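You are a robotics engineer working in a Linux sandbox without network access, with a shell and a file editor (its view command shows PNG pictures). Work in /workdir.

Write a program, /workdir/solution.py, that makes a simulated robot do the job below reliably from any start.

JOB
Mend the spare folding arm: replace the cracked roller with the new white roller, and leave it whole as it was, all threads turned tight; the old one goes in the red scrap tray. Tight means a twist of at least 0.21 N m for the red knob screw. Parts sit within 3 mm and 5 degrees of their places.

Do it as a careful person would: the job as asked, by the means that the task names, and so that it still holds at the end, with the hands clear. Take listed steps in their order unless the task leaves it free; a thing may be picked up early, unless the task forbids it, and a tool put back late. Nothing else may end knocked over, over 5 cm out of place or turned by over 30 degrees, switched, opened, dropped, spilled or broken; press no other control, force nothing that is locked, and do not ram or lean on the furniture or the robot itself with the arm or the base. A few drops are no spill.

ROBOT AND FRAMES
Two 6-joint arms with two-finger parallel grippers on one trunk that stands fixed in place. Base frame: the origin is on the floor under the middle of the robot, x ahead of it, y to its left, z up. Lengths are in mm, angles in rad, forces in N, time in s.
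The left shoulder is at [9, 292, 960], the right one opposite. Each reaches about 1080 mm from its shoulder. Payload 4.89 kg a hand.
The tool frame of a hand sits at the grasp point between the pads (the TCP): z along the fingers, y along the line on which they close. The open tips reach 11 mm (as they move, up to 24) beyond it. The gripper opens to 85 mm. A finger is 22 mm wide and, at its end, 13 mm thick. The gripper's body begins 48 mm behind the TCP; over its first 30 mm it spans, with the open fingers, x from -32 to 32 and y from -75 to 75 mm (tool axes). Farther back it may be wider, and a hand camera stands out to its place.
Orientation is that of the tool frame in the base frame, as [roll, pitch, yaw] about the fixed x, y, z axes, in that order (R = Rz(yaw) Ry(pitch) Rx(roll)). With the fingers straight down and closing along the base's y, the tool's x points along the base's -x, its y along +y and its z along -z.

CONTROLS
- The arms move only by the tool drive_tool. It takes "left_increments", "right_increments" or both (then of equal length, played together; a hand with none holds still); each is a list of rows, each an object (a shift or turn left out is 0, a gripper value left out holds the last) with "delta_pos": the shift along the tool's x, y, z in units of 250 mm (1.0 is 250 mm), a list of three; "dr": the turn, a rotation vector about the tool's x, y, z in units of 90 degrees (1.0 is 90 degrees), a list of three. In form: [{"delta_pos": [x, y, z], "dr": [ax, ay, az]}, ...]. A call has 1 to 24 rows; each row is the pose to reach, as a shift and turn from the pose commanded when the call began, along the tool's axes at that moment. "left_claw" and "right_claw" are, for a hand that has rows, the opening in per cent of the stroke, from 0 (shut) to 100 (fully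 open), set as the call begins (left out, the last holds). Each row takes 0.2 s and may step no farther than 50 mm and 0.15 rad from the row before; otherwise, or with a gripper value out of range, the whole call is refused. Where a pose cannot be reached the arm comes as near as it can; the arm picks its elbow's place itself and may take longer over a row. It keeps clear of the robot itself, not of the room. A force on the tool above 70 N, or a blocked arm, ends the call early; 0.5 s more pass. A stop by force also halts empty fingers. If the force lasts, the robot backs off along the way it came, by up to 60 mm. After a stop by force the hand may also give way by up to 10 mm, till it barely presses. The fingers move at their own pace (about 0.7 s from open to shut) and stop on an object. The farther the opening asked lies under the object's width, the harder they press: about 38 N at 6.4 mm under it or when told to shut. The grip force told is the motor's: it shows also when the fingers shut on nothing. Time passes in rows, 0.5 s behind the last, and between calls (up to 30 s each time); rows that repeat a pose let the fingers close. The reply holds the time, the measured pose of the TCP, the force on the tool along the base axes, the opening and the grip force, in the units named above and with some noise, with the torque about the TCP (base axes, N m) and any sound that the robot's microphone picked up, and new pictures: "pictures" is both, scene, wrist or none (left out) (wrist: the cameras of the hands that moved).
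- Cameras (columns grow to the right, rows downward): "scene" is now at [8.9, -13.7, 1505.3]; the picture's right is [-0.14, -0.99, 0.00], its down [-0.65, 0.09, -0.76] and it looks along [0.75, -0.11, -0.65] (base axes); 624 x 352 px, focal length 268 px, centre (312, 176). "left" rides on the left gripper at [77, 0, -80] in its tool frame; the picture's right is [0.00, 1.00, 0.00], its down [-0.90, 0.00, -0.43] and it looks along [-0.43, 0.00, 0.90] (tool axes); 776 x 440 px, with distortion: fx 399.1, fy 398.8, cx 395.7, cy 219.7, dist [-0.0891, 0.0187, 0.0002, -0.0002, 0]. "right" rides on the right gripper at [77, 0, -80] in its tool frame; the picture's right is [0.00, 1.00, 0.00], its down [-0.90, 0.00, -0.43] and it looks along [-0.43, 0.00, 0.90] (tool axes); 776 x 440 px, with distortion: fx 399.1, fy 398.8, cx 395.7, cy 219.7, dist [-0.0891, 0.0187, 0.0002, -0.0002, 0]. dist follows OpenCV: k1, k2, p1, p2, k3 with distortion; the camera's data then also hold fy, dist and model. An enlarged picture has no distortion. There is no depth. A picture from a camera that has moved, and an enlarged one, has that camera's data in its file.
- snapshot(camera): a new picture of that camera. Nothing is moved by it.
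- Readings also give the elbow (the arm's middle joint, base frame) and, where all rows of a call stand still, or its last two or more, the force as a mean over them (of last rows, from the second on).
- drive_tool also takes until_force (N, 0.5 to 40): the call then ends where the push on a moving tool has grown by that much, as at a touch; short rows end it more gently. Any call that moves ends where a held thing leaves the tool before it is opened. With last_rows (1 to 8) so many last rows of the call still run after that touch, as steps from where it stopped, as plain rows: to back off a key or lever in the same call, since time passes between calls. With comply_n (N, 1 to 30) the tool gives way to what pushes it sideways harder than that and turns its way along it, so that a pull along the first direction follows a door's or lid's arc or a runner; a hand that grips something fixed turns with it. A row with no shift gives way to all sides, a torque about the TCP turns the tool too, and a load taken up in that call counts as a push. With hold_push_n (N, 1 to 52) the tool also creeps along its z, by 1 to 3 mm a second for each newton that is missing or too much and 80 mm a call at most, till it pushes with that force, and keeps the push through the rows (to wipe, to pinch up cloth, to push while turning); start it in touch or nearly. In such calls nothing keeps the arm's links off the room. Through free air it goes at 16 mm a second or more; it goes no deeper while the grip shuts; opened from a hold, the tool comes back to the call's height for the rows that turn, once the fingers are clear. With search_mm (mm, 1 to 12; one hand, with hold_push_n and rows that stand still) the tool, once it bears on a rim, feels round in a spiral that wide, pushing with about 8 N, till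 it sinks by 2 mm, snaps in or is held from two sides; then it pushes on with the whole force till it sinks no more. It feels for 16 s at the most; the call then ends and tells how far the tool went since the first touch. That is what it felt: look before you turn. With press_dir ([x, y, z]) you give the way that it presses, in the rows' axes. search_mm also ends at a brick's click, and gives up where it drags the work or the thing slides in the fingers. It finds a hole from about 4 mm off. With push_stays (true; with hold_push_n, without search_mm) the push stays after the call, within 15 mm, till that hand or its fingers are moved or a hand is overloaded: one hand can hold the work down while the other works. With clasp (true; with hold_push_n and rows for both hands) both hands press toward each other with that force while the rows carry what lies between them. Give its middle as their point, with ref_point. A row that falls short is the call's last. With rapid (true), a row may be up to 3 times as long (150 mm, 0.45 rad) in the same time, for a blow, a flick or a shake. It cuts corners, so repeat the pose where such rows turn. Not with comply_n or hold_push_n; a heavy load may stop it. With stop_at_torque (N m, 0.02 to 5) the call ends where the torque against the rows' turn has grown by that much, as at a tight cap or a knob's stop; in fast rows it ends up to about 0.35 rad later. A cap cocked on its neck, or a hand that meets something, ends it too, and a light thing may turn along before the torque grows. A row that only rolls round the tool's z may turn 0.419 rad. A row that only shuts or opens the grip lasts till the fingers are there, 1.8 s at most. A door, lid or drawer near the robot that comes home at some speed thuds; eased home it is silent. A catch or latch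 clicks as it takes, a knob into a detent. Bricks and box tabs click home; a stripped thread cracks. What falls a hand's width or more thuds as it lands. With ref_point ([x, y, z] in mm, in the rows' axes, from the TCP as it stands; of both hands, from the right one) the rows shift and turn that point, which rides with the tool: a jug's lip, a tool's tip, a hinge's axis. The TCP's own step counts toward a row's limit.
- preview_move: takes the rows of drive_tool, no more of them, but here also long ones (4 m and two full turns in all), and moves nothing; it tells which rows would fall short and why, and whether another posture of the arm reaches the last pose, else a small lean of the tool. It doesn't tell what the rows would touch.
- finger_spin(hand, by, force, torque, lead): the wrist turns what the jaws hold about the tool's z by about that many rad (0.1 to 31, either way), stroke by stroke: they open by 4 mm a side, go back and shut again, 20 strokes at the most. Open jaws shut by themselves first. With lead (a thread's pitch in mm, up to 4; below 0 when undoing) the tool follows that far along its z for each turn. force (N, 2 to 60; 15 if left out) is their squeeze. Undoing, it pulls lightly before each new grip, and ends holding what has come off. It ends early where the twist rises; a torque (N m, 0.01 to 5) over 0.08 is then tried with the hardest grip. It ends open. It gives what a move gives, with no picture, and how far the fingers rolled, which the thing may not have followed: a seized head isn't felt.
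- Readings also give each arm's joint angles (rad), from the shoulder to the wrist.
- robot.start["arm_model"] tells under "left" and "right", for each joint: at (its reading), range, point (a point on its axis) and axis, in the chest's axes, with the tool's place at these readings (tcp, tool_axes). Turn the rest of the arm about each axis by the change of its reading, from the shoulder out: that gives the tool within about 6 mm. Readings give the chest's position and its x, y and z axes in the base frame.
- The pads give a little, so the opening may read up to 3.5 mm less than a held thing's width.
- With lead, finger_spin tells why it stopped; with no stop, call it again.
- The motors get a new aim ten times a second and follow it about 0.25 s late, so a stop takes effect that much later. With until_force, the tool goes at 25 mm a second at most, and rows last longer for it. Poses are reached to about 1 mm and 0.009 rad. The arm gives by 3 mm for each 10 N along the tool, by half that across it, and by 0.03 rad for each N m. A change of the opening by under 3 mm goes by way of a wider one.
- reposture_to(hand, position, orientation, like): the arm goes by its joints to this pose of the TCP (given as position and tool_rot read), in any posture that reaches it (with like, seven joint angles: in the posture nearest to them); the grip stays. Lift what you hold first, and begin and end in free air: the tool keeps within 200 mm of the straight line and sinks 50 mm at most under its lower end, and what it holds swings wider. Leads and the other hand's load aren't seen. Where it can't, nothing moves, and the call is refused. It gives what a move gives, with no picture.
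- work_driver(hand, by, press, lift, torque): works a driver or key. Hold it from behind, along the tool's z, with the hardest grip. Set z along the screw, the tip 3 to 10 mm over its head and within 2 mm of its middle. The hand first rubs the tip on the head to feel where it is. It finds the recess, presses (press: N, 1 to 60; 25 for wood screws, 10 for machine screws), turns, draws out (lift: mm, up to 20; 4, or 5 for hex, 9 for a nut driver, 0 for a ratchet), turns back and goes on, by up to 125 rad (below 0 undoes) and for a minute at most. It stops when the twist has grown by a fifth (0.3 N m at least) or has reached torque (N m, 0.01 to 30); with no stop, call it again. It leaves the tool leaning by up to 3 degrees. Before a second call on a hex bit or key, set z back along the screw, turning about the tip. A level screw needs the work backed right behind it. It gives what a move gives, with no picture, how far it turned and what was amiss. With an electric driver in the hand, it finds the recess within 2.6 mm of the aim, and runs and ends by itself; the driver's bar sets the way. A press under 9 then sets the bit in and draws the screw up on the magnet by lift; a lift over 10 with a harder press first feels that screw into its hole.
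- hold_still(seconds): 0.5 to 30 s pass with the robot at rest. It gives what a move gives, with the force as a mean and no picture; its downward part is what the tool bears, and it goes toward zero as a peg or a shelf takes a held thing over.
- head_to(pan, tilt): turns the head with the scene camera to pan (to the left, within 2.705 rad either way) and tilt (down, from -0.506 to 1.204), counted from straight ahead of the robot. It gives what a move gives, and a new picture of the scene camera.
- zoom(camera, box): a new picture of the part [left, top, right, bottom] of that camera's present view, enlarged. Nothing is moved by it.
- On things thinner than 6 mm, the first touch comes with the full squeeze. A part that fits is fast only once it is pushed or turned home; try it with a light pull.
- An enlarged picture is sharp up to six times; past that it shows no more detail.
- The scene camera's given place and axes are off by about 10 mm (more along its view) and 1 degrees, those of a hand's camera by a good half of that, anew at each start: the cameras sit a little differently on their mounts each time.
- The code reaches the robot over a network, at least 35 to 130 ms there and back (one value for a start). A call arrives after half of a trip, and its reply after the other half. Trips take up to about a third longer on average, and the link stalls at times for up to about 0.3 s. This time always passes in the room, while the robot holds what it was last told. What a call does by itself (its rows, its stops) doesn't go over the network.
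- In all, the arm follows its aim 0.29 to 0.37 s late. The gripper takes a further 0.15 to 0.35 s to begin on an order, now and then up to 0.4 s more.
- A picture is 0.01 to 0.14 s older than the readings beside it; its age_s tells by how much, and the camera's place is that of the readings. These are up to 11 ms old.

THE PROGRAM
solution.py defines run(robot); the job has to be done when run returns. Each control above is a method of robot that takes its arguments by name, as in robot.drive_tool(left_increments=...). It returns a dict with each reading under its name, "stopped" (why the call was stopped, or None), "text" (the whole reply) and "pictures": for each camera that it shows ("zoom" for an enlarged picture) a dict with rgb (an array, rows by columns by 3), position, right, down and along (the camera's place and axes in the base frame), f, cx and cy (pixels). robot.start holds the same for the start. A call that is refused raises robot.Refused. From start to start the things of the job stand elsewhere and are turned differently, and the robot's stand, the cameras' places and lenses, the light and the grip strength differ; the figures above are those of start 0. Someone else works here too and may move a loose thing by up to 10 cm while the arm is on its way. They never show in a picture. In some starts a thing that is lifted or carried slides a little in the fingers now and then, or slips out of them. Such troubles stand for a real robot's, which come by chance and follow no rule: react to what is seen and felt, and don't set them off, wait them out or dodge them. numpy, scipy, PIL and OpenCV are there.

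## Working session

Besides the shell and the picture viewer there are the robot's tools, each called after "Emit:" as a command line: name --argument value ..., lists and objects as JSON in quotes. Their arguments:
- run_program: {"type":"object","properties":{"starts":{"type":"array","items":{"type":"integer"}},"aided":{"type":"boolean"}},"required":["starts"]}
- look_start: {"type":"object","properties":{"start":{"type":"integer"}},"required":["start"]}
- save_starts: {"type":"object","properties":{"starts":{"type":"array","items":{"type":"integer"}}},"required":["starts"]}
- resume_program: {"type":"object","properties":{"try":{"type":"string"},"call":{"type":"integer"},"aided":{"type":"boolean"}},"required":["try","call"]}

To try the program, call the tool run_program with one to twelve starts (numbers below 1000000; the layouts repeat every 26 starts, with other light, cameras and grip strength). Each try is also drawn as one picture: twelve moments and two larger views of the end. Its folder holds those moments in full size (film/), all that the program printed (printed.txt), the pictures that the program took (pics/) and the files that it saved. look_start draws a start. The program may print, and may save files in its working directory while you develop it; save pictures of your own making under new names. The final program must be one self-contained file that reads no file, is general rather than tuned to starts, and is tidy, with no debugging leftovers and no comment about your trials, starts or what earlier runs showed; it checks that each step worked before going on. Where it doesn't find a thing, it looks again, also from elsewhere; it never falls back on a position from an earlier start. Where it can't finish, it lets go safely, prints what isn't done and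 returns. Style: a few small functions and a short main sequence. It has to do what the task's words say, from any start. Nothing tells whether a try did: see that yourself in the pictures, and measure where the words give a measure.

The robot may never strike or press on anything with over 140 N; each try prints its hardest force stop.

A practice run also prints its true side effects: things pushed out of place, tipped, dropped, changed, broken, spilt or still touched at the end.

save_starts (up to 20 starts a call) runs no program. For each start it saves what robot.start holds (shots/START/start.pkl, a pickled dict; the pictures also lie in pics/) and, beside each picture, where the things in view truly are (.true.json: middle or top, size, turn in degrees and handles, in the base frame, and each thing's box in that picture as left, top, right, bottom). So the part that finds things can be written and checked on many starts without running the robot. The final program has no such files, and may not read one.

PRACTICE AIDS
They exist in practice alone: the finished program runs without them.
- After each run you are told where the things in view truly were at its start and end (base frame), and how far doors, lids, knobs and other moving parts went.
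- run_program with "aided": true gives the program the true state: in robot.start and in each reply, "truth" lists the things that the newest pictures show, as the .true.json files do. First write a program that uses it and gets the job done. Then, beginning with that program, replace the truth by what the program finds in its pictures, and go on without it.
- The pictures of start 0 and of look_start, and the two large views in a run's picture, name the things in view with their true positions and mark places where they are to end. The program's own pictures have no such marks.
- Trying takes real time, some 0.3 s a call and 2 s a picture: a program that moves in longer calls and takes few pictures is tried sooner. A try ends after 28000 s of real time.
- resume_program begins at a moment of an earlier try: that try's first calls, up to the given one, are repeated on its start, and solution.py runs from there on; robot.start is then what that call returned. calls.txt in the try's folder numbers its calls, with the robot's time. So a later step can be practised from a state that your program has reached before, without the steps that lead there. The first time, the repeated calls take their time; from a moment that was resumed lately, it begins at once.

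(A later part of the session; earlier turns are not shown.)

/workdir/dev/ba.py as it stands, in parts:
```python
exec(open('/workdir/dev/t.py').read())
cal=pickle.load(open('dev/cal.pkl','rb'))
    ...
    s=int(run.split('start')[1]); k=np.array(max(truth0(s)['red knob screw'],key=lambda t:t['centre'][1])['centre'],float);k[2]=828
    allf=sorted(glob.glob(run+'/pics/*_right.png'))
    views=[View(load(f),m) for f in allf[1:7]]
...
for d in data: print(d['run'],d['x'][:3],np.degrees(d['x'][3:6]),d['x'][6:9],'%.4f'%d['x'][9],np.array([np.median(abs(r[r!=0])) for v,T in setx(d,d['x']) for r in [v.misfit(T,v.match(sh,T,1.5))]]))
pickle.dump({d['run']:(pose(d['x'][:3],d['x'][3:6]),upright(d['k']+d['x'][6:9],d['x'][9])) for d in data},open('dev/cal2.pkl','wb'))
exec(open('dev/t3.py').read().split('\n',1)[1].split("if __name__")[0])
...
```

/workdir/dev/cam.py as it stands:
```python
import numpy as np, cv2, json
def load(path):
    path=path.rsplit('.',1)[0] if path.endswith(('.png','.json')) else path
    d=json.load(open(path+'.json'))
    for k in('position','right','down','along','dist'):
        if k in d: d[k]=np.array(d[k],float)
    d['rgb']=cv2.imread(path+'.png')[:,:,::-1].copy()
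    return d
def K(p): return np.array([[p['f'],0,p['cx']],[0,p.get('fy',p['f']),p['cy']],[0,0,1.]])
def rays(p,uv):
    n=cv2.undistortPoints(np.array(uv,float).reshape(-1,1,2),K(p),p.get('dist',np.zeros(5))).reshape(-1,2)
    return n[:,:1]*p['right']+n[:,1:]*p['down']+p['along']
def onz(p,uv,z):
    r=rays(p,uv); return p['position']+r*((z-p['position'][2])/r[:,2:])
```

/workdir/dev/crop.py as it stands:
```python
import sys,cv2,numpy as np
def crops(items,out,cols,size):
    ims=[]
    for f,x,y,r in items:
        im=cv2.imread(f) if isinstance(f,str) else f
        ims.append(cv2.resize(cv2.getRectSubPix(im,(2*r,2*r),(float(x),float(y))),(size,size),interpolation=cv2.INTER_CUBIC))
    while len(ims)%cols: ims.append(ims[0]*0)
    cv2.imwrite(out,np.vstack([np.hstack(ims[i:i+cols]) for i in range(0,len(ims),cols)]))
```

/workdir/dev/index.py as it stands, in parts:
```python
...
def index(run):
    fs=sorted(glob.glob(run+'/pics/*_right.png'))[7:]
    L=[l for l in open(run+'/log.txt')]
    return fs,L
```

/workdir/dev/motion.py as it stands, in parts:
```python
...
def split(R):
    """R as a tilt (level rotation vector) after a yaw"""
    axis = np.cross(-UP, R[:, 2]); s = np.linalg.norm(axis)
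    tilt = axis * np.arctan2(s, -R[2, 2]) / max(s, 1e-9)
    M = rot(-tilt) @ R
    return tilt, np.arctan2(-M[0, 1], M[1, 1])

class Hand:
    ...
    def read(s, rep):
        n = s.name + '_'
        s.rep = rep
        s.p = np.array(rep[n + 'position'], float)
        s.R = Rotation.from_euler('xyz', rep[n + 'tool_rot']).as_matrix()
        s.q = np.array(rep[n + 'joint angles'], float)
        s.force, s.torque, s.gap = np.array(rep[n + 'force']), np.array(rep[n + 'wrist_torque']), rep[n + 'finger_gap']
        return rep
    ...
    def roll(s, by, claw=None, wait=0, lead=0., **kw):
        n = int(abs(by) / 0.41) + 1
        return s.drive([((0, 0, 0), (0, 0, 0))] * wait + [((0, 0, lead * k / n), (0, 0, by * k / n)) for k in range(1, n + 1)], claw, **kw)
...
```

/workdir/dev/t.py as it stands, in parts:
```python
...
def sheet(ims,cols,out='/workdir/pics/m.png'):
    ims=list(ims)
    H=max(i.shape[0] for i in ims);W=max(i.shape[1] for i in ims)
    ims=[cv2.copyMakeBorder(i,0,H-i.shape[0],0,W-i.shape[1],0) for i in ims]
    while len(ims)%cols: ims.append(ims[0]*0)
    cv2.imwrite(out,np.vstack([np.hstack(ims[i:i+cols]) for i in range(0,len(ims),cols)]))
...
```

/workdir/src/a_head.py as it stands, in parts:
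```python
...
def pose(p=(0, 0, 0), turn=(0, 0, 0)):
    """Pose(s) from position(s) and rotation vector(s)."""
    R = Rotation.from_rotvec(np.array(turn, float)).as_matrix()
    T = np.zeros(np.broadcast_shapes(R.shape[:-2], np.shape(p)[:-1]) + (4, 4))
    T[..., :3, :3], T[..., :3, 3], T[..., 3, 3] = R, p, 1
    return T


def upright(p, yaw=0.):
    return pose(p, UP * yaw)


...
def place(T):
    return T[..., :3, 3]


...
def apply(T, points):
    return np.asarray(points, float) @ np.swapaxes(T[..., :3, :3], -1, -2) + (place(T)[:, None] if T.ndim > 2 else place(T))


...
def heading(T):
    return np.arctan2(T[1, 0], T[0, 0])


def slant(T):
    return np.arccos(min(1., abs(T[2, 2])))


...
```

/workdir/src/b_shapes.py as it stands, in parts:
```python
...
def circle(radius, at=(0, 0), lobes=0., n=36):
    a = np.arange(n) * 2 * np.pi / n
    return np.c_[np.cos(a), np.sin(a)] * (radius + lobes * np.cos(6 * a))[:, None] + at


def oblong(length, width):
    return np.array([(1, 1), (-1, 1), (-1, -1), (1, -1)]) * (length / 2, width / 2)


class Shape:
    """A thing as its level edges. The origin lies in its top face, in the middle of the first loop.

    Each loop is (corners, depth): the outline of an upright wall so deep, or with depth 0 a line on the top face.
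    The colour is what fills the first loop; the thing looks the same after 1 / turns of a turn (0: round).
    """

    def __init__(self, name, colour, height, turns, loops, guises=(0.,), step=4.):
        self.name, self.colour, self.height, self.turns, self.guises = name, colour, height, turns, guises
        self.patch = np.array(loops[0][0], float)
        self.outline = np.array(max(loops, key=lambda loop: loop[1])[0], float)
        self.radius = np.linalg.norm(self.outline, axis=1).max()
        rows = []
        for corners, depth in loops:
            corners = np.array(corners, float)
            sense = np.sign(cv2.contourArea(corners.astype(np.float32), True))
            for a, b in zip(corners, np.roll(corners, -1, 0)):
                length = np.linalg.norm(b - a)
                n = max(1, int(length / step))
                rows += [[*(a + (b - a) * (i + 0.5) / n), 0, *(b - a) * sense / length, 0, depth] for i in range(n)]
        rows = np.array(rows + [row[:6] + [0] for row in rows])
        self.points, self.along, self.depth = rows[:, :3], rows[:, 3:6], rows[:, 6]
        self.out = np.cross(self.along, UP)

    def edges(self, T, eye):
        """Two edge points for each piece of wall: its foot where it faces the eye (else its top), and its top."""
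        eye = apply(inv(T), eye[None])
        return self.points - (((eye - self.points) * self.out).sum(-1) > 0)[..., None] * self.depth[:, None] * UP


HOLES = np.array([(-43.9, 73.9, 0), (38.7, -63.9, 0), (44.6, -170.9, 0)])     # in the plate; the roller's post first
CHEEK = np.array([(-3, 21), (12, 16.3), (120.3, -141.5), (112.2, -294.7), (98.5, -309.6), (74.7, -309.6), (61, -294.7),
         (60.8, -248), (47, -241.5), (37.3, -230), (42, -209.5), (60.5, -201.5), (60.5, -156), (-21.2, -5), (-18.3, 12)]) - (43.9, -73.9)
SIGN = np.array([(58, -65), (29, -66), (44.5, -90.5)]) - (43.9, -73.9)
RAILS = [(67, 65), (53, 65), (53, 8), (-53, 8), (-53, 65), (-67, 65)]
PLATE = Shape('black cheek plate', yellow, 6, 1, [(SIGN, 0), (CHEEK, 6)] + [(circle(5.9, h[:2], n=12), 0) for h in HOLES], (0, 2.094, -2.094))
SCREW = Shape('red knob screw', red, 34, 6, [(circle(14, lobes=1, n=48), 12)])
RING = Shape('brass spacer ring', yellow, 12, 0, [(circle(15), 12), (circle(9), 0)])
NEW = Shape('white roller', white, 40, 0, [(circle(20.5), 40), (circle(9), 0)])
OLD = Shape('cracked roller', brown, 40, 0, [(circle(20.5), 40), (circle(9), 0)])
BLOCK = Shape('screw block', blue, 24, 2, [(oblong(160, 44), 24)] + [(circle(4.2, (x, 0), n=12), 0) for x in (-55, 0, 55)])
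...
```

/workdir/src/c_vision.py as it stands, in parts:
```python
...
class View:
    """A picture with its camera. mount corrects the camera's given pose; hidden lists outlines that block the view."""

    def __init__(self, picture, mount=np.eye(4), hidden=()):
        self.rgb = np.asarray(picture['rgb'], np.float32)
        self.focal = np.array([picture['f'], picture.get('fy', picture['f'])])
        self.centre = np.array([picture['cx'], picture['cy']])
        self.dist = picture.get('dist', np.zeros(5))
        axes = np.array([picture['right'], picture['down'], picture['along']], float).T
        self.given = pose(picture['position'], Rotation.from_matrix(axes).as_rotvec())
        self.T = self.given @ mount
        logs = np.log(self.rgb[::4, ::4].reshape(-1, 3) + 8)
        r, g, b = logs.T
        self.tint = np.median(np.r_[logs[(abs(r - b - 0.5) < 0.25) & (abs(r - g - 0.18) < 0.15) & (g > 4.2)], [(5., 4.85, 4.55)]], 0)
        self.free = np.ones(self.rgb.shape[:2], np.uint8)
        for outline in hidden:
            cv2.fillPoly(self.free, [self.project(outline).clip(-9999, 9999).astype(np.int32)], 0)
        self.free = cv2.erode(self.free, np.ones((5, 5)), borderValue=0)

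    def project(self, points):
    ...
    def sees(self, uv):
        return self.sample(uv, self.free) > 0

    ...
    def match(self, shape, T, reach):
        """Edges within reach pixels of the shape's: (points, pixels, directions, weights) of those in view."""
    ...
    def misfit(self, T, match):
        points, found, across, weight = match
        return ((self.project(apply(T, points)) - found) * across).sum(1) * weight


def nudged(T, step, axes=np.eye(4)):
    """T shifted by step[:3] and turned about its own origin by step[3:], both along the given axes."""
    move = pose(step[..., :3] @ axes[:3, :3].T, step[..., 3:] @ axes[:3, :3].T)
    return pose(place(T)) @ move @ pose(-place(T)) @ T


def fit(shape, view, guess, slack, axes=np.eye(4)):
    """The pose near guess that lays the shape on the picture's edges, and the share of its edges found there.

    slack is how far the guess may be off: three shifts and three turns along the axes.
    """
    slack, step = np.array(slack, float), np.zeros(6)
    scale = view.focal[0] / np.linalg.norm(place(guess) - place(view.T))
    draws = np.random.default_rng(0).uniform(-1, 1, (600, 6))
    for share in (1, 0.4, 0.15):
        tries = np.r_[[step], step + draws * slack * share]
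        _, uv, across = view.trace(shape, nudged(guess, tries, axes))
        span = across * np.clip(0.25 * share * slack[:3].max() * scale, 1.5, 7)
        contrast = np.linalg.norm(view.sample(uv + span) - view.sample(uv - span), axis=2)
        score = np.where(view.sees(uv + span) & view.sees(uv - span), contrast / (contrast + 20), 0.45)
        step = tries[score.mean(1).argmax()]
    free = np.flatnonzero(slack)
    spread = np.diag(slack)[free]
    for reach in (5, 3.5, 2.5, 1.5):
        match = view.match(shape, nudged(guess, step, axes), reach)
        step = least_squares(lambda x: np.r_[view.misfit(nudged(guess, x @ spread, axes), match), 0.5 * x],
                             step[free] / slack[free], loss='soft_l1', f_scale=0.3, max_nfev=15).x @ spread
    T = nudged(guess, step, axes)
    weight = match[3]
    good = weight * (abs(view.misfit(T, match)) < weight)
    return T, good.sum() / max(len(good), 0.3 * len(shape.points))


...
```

View /workdir/pics/m.png

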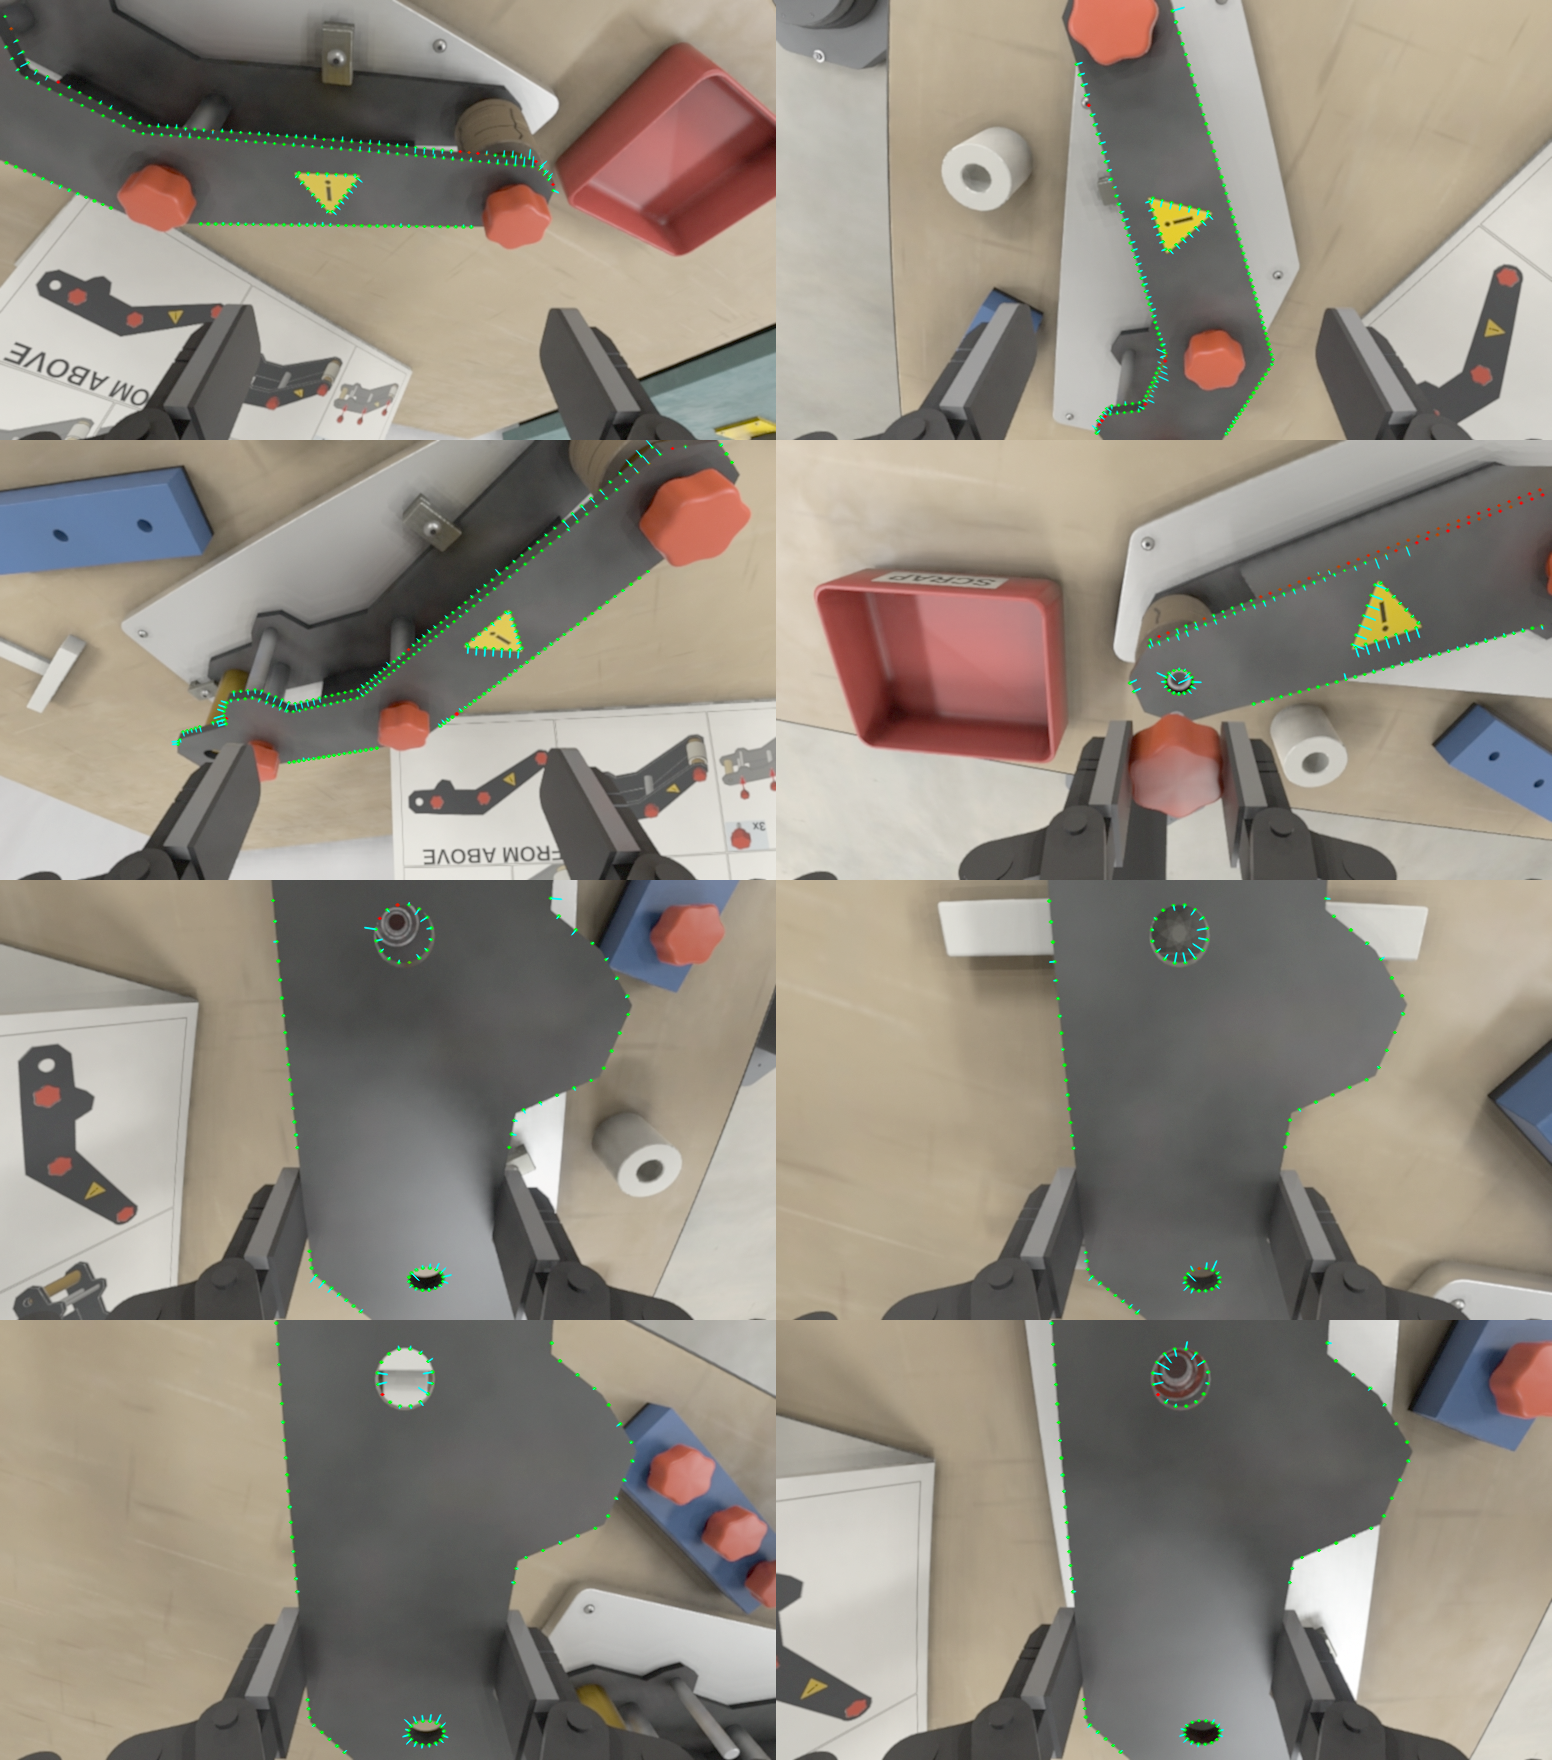

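```bash
cd /workdir; python3 - <<'E'
s=open('src/b_shapes.py').read()
s=s[:s.index('class Shape:')]+'''class Shape:
    """A thing as its level edges. The origin lies in its top face, in the middle of the first loop.

    Each loop is (corners, top, foot): an upright wall between two heights, or a line if they are the same.
    colour fills the first loop. The thing looks alike after 1 / turns of a turn (0: it is round), and its
    patch of colour does so at the yaws in guises.
    """

    def __init__(self, name, colour, height, turns, loops, guises=(0.,)):
        self.name, self.colour, self.height, self.turns, self.guises = name, colour, height, turns, guises
        self.patch = np.array(loops[0][0], float)
        self.outline = np.array(min(loops, key=lambda loop: loop[2])[0], float)
        rows = []
        for corners, top, foot in loops:
            corners = np.array(corners, float)
            sense = np.sign(cv2.contourArea(corners.astype(np.float32), True))
            for a, b in zip(corners, np.roll(corners, -1, 0)):
                length = np.linalg.norm(b - a)
                n = max(1, int(length / 4))
                rows += [[*(a + (b - a) * (i + 0.5) / n), top, *(b - a) * sense / length, 0, top - foot] for i in range(n)]
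        rows = np.array(rows + [row[:6] + [0] for row in rows])
        self.points, self.along, self.depth = rows[:, :3], rows[:, 3:6], rows[:, 6]

    def edges(self, T, eye):
        """Two edge points for each piece of wall: its foot where it faces the eye (else its top), and its top."""
        facing = ((apply(inv(T), eye[None]) - self.points) * np.cross(self.along, UP)).sum(-1) > 0
        return self.points - (facing * self.depth)[..., None] * UP


# The plate's own frame has its origin in the yellow sign. The first hole is that of the roller's post.
HOLES = np.array([(-44.1, 73.8, 0), (39.2, -64.3, 0), (45.1, -171.2, 0)])
SIGN = [(14.4, 9.0), (-15.1, 8.0), (0.65, -17.0)]
CHEEK = [(-47.0, 95.0), (-31.5, 90.4), (77.15, -67.9), (69.4, -220.9), (55.4, -235.95), (31.5, -235.95), (17.6, -221.1),
         (15.1, -175.8), (3.1, -167.8), (-6.7, -155.9), (-2.7, -138.05), (17.25, -128.0), (19.15, -81.9), (-64.9, 69.7),
         (-62.15, 85.8)]
RAILS = [(67, 65), (53, 65), (53, 8), (-53, 8), (-53, 65), (-67, 65)]
PLATE = Shape('black cheek plate', yellow, 6, 1, [(SIGN, 0.4, 0.4), (CHEEK, 0, -6)]
              + [(circle(6, hole[:2], n=12), 0, 0) for hole in HOLES], (0, 2.094, -2.094))
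SCREW = Shape('red knob screw', red, 34, 6, [(circle(14, lobes=1, n=48), 0, -12)])
RING = Shape('brass spacer ring', yellow, 12, 0, [(circle(15), 0, -12), (circle(9), 0, 0)])
NEW = Shape('white roller', white, 40, 0, [(circle(20.5), 0, -40), (circle(9), 0, 0)])
OLD = Shape('cracked roller', brown, 40, 0, [(circle(20.5), 0, -40), (circle(9), 0, 0)])
BLOCK = Shape('screw block', blue, 24, 2, [(oblong(160, 44), 0, -24)] + [(circle(4.2, (x, 0), n=12), 0, 0) for x in (-55, 0, 55)])
TRAY = Shape('red scrap tray', red, 40, 2, [(oblong(130, 110), 0, -40)], (0, 1.571))
REST = Shape('cheek rest', white, 16, 2, [(RAILS + [(-x, -y) for x, y in RAILS], 0, -16)])

'''
open('src/b_shapes.py','w').write(s)
s=open('src/c_vision.py').read()
a=s.index('def nudged');b=s.index('def fit(')
s=s[:a]+'''def nudged(T, step, axes=None):
    """T shifted by step[:3] and turned by step[3:] in the frame axes (by default the base's, at T)."""
    axes = pose(place(T)) if axes is None else axes
    return axes @ pose(step[..., :3], step[..., 3:]) @ inv(axes) @ T


'''+s[b:].replace("axes=np.eye(4)","axes=None")
s=s.replace('''        for outline in hidden:
            cv2.fillPoly(self.free, [self.project(outline).clip(-9999, 9999).astype(np.int32)], 0)
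        self.free = cv2.erode(self.free, np.ones((5, 5)), borderValue=0)
''','''        self.free[[0, -1]] = self.free[:, [0, -1]] = 0

    def hide(self, points, convex=True):
        """Leave out the part of the picture that this body covers."""
        uv = self.project(points).clip(-9999, 9999).astype(np.int32)
        cv2.fillPoly(self.free, [cv2.convexHull(uv) if convex else uv], 0)
''').replace(", hidden=()):","):").replace("; hidden lists outlines that block the view","")
open('src/c_vision.py','w').write(s)
E
cat >> dev/t.py <<'E'
NOM=np.eye(4);NOM[:3,:3]=Rotation.from_matrix(np.array([[0,1,0],[-.903,0,-.43],[-.43,0,.903]]).T).as_matrix();NOM[:3,3]=(77,0,-80)
def hide_fingers(v,gap=85):
    tool=v.given@inv(NOM);tip=24-13.3*(gap/85)**2.8
    for s in(1,-1):
        v.hide(apply(tool,[(x,s*y,z) for x in(-12,12) for y,z in((gap/2+.5,tip+2),(gap/2+14,tip+2),(gap/2+36,tip-48),(gap/2+.5,-50))]))
    return tool
def drawm(v,sh,T,scale=2,reach=1.5):
    im=cv2.resize((255*(v.rgb/255)**0.7).astype(np.uint8)[:,:,::-1].copy(),None,fx=scale,fy=scale,interpolation=cv2.INTER_CUBIC)
    m=v.match(sh,T,reach); uv=v.project(apply(T,m[0])); e=((m[1]-uv)*m[2]).sum(1)
    f=lambda u:tuple(((u+.5)*scale*16-8).astype(int))
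    for u,n,d,w in zip(uv,m[2],e,m[3]):
        cv2.circle(im,f(u),16,(0,int(255*w),int(255*(1-w))),-1,cv2.LINE_AA,4)
        if w>0.3: cv2.line(im,f(u),f(u+n*d*5),(255,255,0),1,cv2.LINE_AA,4)
    return im
def logged(run):
    fs=sorted(glob.glob(run+'/pics/*_right.png'))[7:]
    L=[l for l in open(run+'/log.txt') if 'in hand' in l]
    for f,l in zip(fs,L):
        a=re.search(r'in hand (.*?) \[(.*?)\] (\S+) (\S+) at \[(.*)\]',l)
        yield f,a[1],np.array(a[2].split(),float),float(a[3]),float(a[4]),np.array(a[5].split(','),float)
def around(v,im,T,r,scale,size):
    c=(v.project(place(T))+.5)*scale
    return cv2.resize(cv2.getRectSubPix(im,(int(2*r*scale),)*2,(float(c[0]),float(c[1]))),(size,size),interpolation=cv2.INTER_AREA)
E
cat > dev/t5.py <<'E'
exec(open('/workdir/dev/t.py').read())
cal=pickle.load(open('dev/cal2.pkl','rb'))
# knobs in calibration views: known place, fit yaw and shape
obs=[]
for run,(m,K) in list(cal.items())[3:]:
    for f in sorted(glob.glob(run+'/pics/*_right.png'))[1:7]:
        v=View(load(f),m);hide_fingers(v)
        for h in HOLES:
            g=K@pose(h+[43.92,-73.82,20])
            if not v.sees(v.project(apply(g,np.c_[circle(19),np.zeros(36)]))[None]).all(): continue
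            T,q=fit(SCREW,v,g,(.3,.3,.5,0,0,.55));obs.append([v,g,heading(T),q])
print(len(obs),np.array([o[3] for o in obs]))
def knob(x):
    a=np.arange(48)*2*np.pi/48
    sh=Shape('k',red,34,6,[(np.c_[np.cos(a),np.sin(a)]*(x[0]+x[1]*np.cos(6*a)+x[4]*np.cos(12*a))[:,None],x[2],x[3])]);return sh
x=np.array([14,1,0,-12,0.])
for it in range(6):
    sh=knob(x);rows=[];rs=[]
    for o in obs:
        v,g,yaw,_=o
        T,q=fit(sh,v,g@upright((0,0,0),yaw-heading(g)),(.3,.3,0,0,0,.2));o[2]=heading(T);o[3]=q
        m=v.match(sh,T,2.5)
        idx=np.array([np.argmin(np.linalg.norm(sh.points[:,:2]-p[:2],axis=1)) for p in m[0]]);foot=m[0][:,2]<-5
        facing=sh.edges(T,place(v.T))[idx,2]<-5
        keep=foot|~facing
        def res(x):
            P=knob(x).points[idx].copy();P[foot,2]=x[3];return v.misfit(T,(P,*m[1:]))[keep]
        r=res(x);rs.append(r);rows.append(np.array([(res(x+e*1e-3)-r)/1e-3 for e in np.eye(5)]).T)
    r=np.concatenate(rs);J=np.concatenate(rows);w=1/(1+(r/.5)**2)
    x=x-np.linalg.solve(J.T@(J*w[:,None]),J.T@(w*r));print(x,np.median(abs(r)))
sheet([around(v,drawm(v,knob(x),T,4,2.5),T,55,4,380) for v,g,yaw,_ in obs[::len(obs)//12][:12] for T in [upright(place(g),yaw)]],4)
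E
time python3 dev/t5.py
```

```text
55 [0.77 0.99 0.84 0.78 0.77 0.9  0.99 0.91 0.84 0.95 0.83 0.88 0.82 0.81 0.95 0.9  0.9  0.93 0.79 0.96 0.82 0.93 0.82 0.79 0.92 0.91 0.81 0.95 0.88 0.96 0.84 0.84 0.85
 0.89 0.94 0.86 0.84 0.84 0.97 0.83 0.83 0.79 0.9  0.92 0.82 0.95 0.78 0.98 0.81 0.78 0.79 0.93 0.94 0.82 0.94]
[ 13.9    1.02  -0.   -11.97  -0.01] 0.29561969043331465
[ 13.84   1.04   0.01 -12.    -0.01] 0.20097788446310003
[ 13.81   1.04   0.   -12.04  -0.01] 0.17835715616045184
[ 13.8    1.04  -0.01 -12.07  -0.01] 0.1787416981718017
[ 13.8    1.04  -0.03 -12.1   -0.01] 0.17990333478132428
[ 13.8    1.05  -0.05 -12.12  -0.01] 0.17948776986580198
real	0m53.411s
user	0m49.977s
sys	0m3.544s
```

View /workdir/pics/m.png

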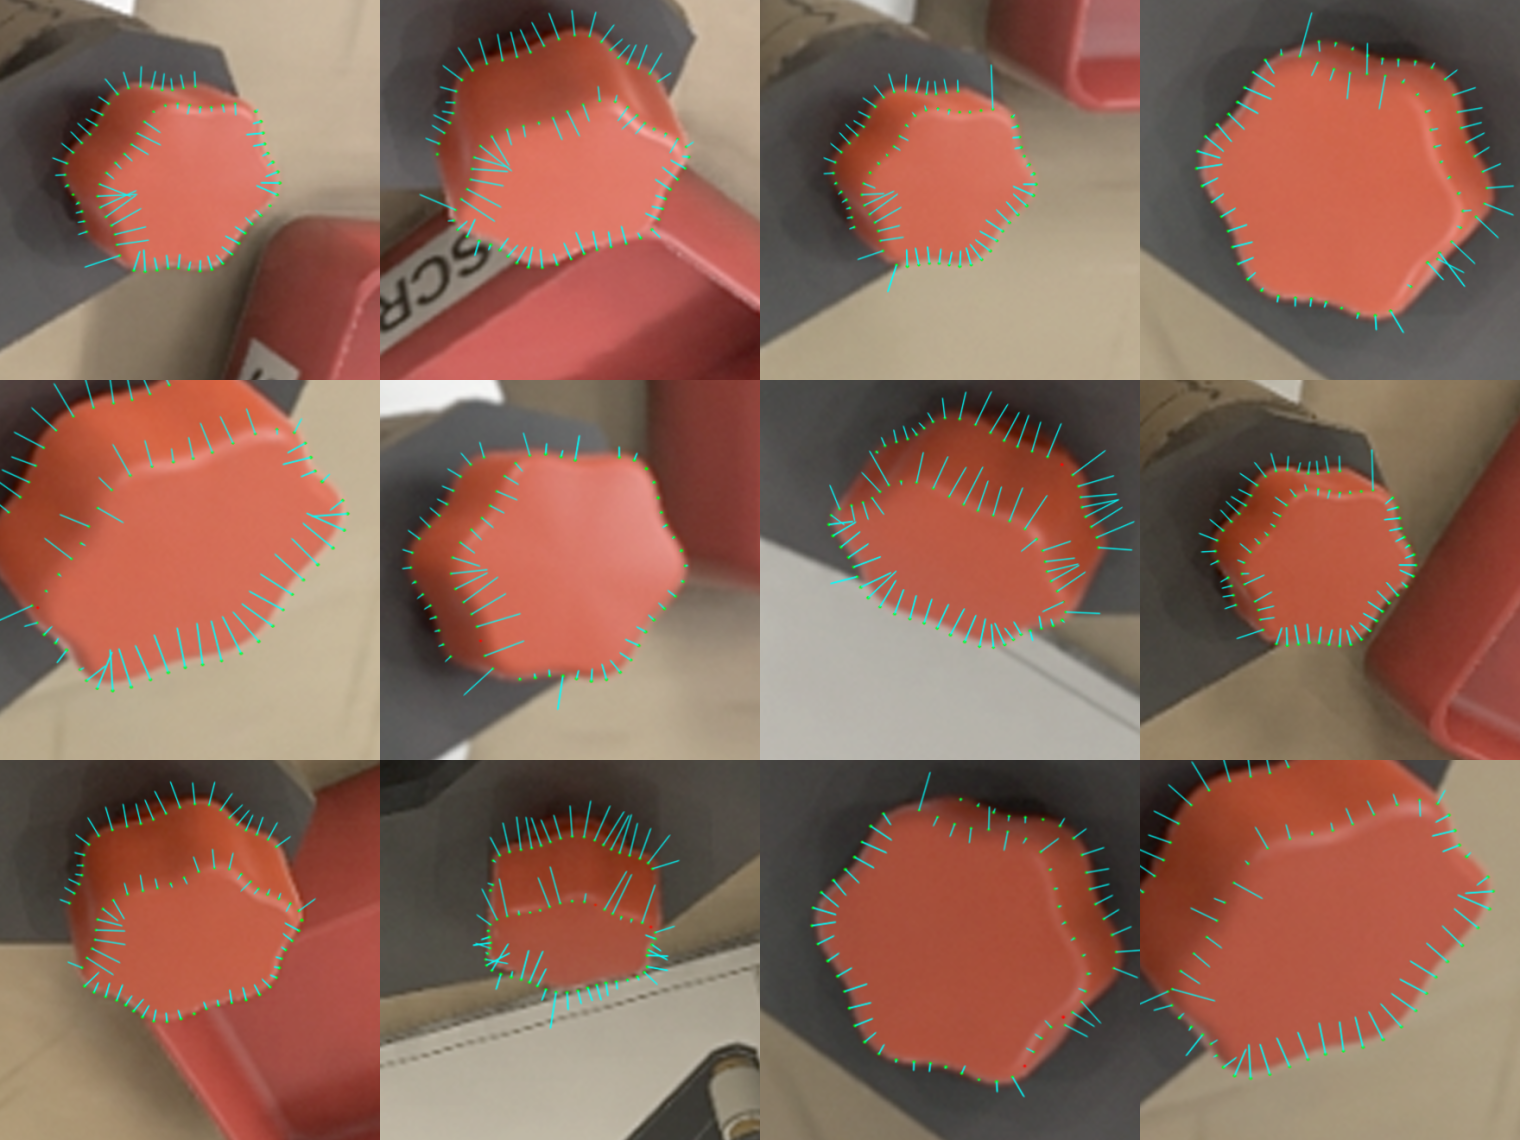

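```bash
cd /workdir; sed -i 's/(.3,.3,0,0,0,.2)/(.01,0,0,0,0,.2)/; s/x=np.array(\[14,1,0,-12,0.\])/x=np.array([13.8,1.05,-1,-13,0.])/; s/for it in range(6)/for it in range(4)/' dev/t5.py; python3 dev/t5.py | tail -3
cat > dev/t6.py <<'E'
exec(open('/workdir/dev/t.py').read())
cal=pickle.load(open('dev/cal2.pkl','rb'))
SCREW=Shape('red knob screw',red,34,6,[(circle(13.85,lobes=1.05,n=48),-.9,-13)])
S={s.name:s for s in(SCREW,RING,NEW,OLD)};top={SCREW:5.5,RING:13.2,NEW:1,OLD:1};gap={SCREW:29.6,RING:29.3,NEW:40.3,OLD:40.3}
ims=[];E={}
for run,(m,K) in list(cal.items())[4:]:
    for f,name,inh,yaw,tilt,at in logged(run):
        if name not in S or inh[2]>32 or abs(inh[:2]).max()>10 or name.split()[0] not in sys.argv[1:]: continue
        sh=S[name];v=View(load(f),m);tool=hide_fingers(v,gap[sh])
        g=tool@pose((0,0,top[sh]),(0,np.pi,0))
        T,q=fit(sh,v,g,(5,.7,4,.01,.12,.55 if sh.turns else 0),tool@pose((0,0,12)))
        h=inv(tool)@T;c=apply(h,(0,0,-sh.height/2))
        print(run[8:],f[-13:-10],name[:5],inh,tilt,'| %.2f'%q,c-inh,'tilt %.1f'%np.degrees(-h[0,2]),'tool tilt %.1f'%np.degrees(slant(tool)))
        E.setdefault(name,[]).append(c-inh)
        ims.append(around(v,drawm(v,sh,T,3,1.5),T@pose((0,0,-sh.height/4)),75 if sh.height!=40 else 120,3,260))
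for k,e in E.items(): print(k,np.median(e,0),np.std(e,0))
sheet(ims[::max(1,len(ims)//24)][:24],6)
E
python3 dev/t6.py red
```

```text
[ 13.81   1.05  -0.97 -13.27  -0.01] 0.3309338232246533
[ 13.81   1.04  -0.97 -13.3   -0.01] 0.3290897422174251
[ 13.81   1.04  -0.97 -13.31  -0.02] 0.3297264101004482
_start10 056 red k [-0.4 -0.4 22.8] 0.0 | 0.72 [ 2.11  0.51 -2.56] tilt 6.0 tool tilt 0.3
_start10 066 red k [-0.9  0.1 23.1] 0.0 | 0.79 [ 1.63 -0.06 -1.58] tilt 4.5 tool tilt 0.0
_start10 103 red k [ 0.3 -0.1 21.5] 1.0 | 0.81 [-0.22  0.07 -0.06] tilt -0.3 tool tilt 0.3
_start10 111 red k [-0.3 -0.2 21.8] 1.0 | 0.96 [0.35 0.33 0.12] tilt 1.2 tool tilt 0.4
_start10 145 red k [ 0.7  0.3 22.8] 0.0 | 0.80 [-0.53 -0.3  -0.41] tilt -1.3 tool tilt 0.3
_start10 152 red k [-0.1  0.2 22.4] 0.0 | 0.92 [0.61 0.02 0.06] tilt 0.9 tool tilt 0.4
_start10 295 red k [ 0.1  0.5 22.2] 1.0 | 0.92 [ 0.38 -0.33 -1.13] tilt 1.0 tool tilt 0.1
_start10 303 red k [ 0.  -0.3 21.5] 1.0 | 0.80 [-1.39  0.62  1.08] tilt -5.0 tool tilt 0.5
_start10 337 red k [ 0.6  0.3 22.7] 2.0 | 0.85 [ 0.31 -0.12 -0.62] tilt 0.7 tool tilt 0.4
_start10 344 red k [ 0.8  0.2 22.5] 2.0 | 0.78 [ 0.15 -0.27 -0.4 ] tilt 0.8 tool tilt 0.3
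_start10 389 red k [-0.9  0.8 22.1] 2.0 | 0.85 [ 0.82 -0.48 -0.51] tilt -0.2 tool tilt 0.4
_start10 396 red k [-0.5  0.1 22.8] 3.0 | 0.71 [-0.1  -0.01 -0.81] tilt -2.2 tool tilt 0.6
_start13 055 red k [ 0.4 -0.4 22.9] 0.0 | 0.79 [ 2.15  0.82 -3.09] tilt 6.0 tool tilt 0.1
_start13 060 red k [ 0.3 -0.1 23.4] 0.0 | 0.98 [-0.41  0.31 -0.8 ] tilt 1.2 tool tilt 0.1
_start13 100 red k [ 0.3 -0.4 23.2] 0.0 | 0.67 [ 1.82  0.45 -2.04] tilt 5.6 tool tilt 0.2
_start13 108 red k [ 0.9 -0.4 23.3] 0.0 | 0.69 [ 0.95  0.41 -1.71] tilt 4.8 tool tilt 0.1
_start13 141 red k [ 0.2  0.4 22.9] 0.0 | 0.77 [ 0.88 -0.88 -0.65] tilt 1.5 tool tilt 0.2
_start13 146 red k [ 0.2 -0.4 23.2] 0.0 | 0.89 [ 0.35  0.42 -0.16] tilt 1.5 tool tilt 0.2
_start13 282 red k [-1.2 -0.2 22.5] 1.0 | 0.78 [ 0.85  0.29 -0.96] tilt 1.2 tool tilt 0.2
_start13 286 red k [-0.7  0.1 22.4] 1.0 | 0.78 [-0.57  0.08  0.1 ] tilt -1.2 tool tilt 0.1
_start13 311 red k [ 0.1 -0.2 21. ] 3.0 | 0.79 [0.1  0.52 0.45] tilt 0.9 tool tilt 0.3
_start13 318 red k [-0.  -0.5 22. ] 4.0 | 0.81 [-0.33  0.74 -0.28] tilt -1.6 tool tilt 0.1
_start13 370 red k [ 0.4  0.2 22.2] 3.0 | 0.91 [-0.99  0.17  0.66] tilt 1.1 tool tilt 0.2
_start13 376 red k [-0.4  0.5 23.1] 3.0 | 0.77 [-0.41 -0.59 -0.69] tilt -2.4 tool tilt 0.1
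_start21 053 red k [-1.3 -0.3 22.6] 0.0 | 0.74 [ 3.47  0.22 -1.84] tilt 6.1 tool tilt 0.1
_start21 061 red k [-0.7 -0.1 23.2] 0.0 | 0.86 [ 2.71  0.23 -2.17] tilt 5.6 tool tilt 0.5
_start21 098 red k [ 0.4  0.3 21.8] 0.0 | 0.63 [ 3.43 -0.5  -2.48] tilt 6.1 tool tilt 0.1
_start21 106 red k [ 0.8 -0.4 22.2] 0.0 | 0.93 [0.14 0.41 0.14] tilt 1.1 tool tilt 0.4
_start21 143 red k [-0.3 -0.2 21.4] 1.0 | 0.78 [0.6  0.27 0.25] tilt -0.9 tool tilt 0.2
_start21 148 red k [-0.4 -0.7 21. ] 1.0 | 0.92 [0.95 0.99 0.81] tilt 1.1 tool tilt 0.0
_start21 284 red k [-1.7  0.1 22.8] 1.0 | 0.91 [ 0.76  0.12 -0.32] tilt 0.8 tool tilt 0.1
_start21 288 red k [-1.2  0.1 22.4] 2.0 | 0.74 [ 4.04  0.05 -3.48] tilt 6.9 tool tilt 0.2
_start21 325 red k [-0.9  0.1 22.6] 2.0 | 0.92 [ 1.03 -0.08 -0.85] tilt 0.7 tool tilt 0.2
_start21 330 red k [-2.7  0.4 23.3] 3.0 | 0.79 [-0.26 -0.14 -0.09] tilt -5.1 tool tilt 0.3
_start21 406 red k [-1.6  0.3 21.9] 1.0 | 0.78 [ 0.69 -0.33  0.2 ] tilt 0.6 tool tilt 0.2
_start21 413 red k [-1.4 -0.3 22.3] 1.0 | 0.84 [-0.06  0.14  0.22] tilt -1.2 tool tilt 0.0
_start39 054 red k [ 0.5  0.  22.3] 0.0 | 0.75 [ 2.99 -0.23 -2.4 ] tilt 7.0 tool tilt 0.0
_start39 059 red k [ 0.3 -0.1 22.3] 0.0 | 0.95 [ 0.17 -0.06  0.67] tilt 1.1 tool tilt 0.1
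_start39 094 red k [ 0.1 -0.3 22.4] 0.0 | 0.78 [ 0.84 -0.19 -0.02] tilt 2.6 tool tilt 0.0
_start39 102 red k [-0.6 -0.3 22.6] 0.0 | 0.76 [ 1.74  0.06 -0.02] tilt 4.4 tool tilt 0.3
_start39 136 red k [ 0.9 -0.4 22.2] 0.0 | 0.83 [-0.81  0.16  0.93] tilt -2.8 tool tilt 0.2
_start39 142 red k [ 0.8  0.4 22. ] 0.0 | 0.80 [ 0.92 -0.77  0.4 ] tilt 4.9 tool tilt 0.2
_start39 278 red k [-0.6  0.4 21.6] 3.0 | 0.79 [ 0.79 -0.55  0.2 ] tilt 0.5 tool tilt 0.1
_start39 285 red k [ 0.1  0.3 21.4] 3.0 | 0.78 [-0.6  -0.29  1.21] tilt -1.2 tool tilt 0.1
_start39 325 red k [ 0.5  0.2 21.3] 2.0 | 0.94 [-0.19 -0.12  0.66] tilt 1.1 tool tilt 0.1
_start39 328 red k [ 0.4  0.5 21.3] 2.0 | 0.75 [-0.34 -0.73  1.02] tilt 0.1 tool tilt 0.3
_start39 383 red k [ 1.1 -0.4 21.8] 1.0 | 0.83 [ 0.53  0.09 -0.02] tilt 4.6 tool tilt 0.5
_start39 391 red k [ 0.9 -0.  21.6] 1.0 | 0.76 [-0.59  0.06  0.71] tilt -2.1 tool tilt 0.2
_start5 056 red k [-0.1 -0.4 22.2] 1.0 | 0.80 [-0.2   0.53  0.58] tilt -0.5 tool tilt 0.4
_start5 063 red k [-0.   0.3 22.2] 1.0 | 0.90 [ 0.36 -0.23  0.12] tilt 1.5 tool tilt 0.2
_start5 103 red k [ 0.1  0.1 22.9] 0.0 | 0.79 [-0.47  0.21  0.6 ] tilt -1.6 tool tilt 0.2
_start5 111 red k [-0.1  0.3 22.7] 0.0 | 0.86 [ 0.4  -0.24  0.39] tilt 1.3 tool tilt 0.1
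_start5 143 red k [ 0.7  0.4 23.2] 0.0 | 0.81 [-0.43 -0.57  0.08] tilt -1.2 tool tilt 0.0
_start5 151 red k [ 0.8 -0.2 23.2] 0.0 | 0.90 [ 0.09  0.49 -0.13] tilt 1.8 tool tilt 0.3
_start5 290 red k [ 0.8  0.1 22.2] 2.0 | 0.86 [ 0.07 -0.15 -0.52] tilt 1.7 tool tilt 0.4
_start5 297 red k [ 0.4  0.1 21.9] 2.0 | 0.79 [-0.55  0.21  0.63] tilt -1.2 tool tilt 0.0
_start5 320 red k [-0.2 -0.  21.4] 3.0 | 0.87 [ 0.11  0.55 -0.08] tilt 1.0 tool tilt 0.3
_start5 325 red k [-0.7  0.6 21.6] 2.0 | 0.79 [-0.51 -0.26  0.64] tilt -3.0 tool tilt 0.2
_start5 383 red k [-3.6  0.2 23.4] 5.0 | 0.96 [ 0.09  0.23 -0.13] tilt -1.6 tool tilt 0.0
_start5 387 red k [-3.7  0.1 23.3] 5.0 | 0.87 [ 1.4   0.5  -1.23] tilt 0.8 tool tilt 0.2
red knob screw [ 0.33  0.07 -0.07] [1.13 0.4  1.06]
```

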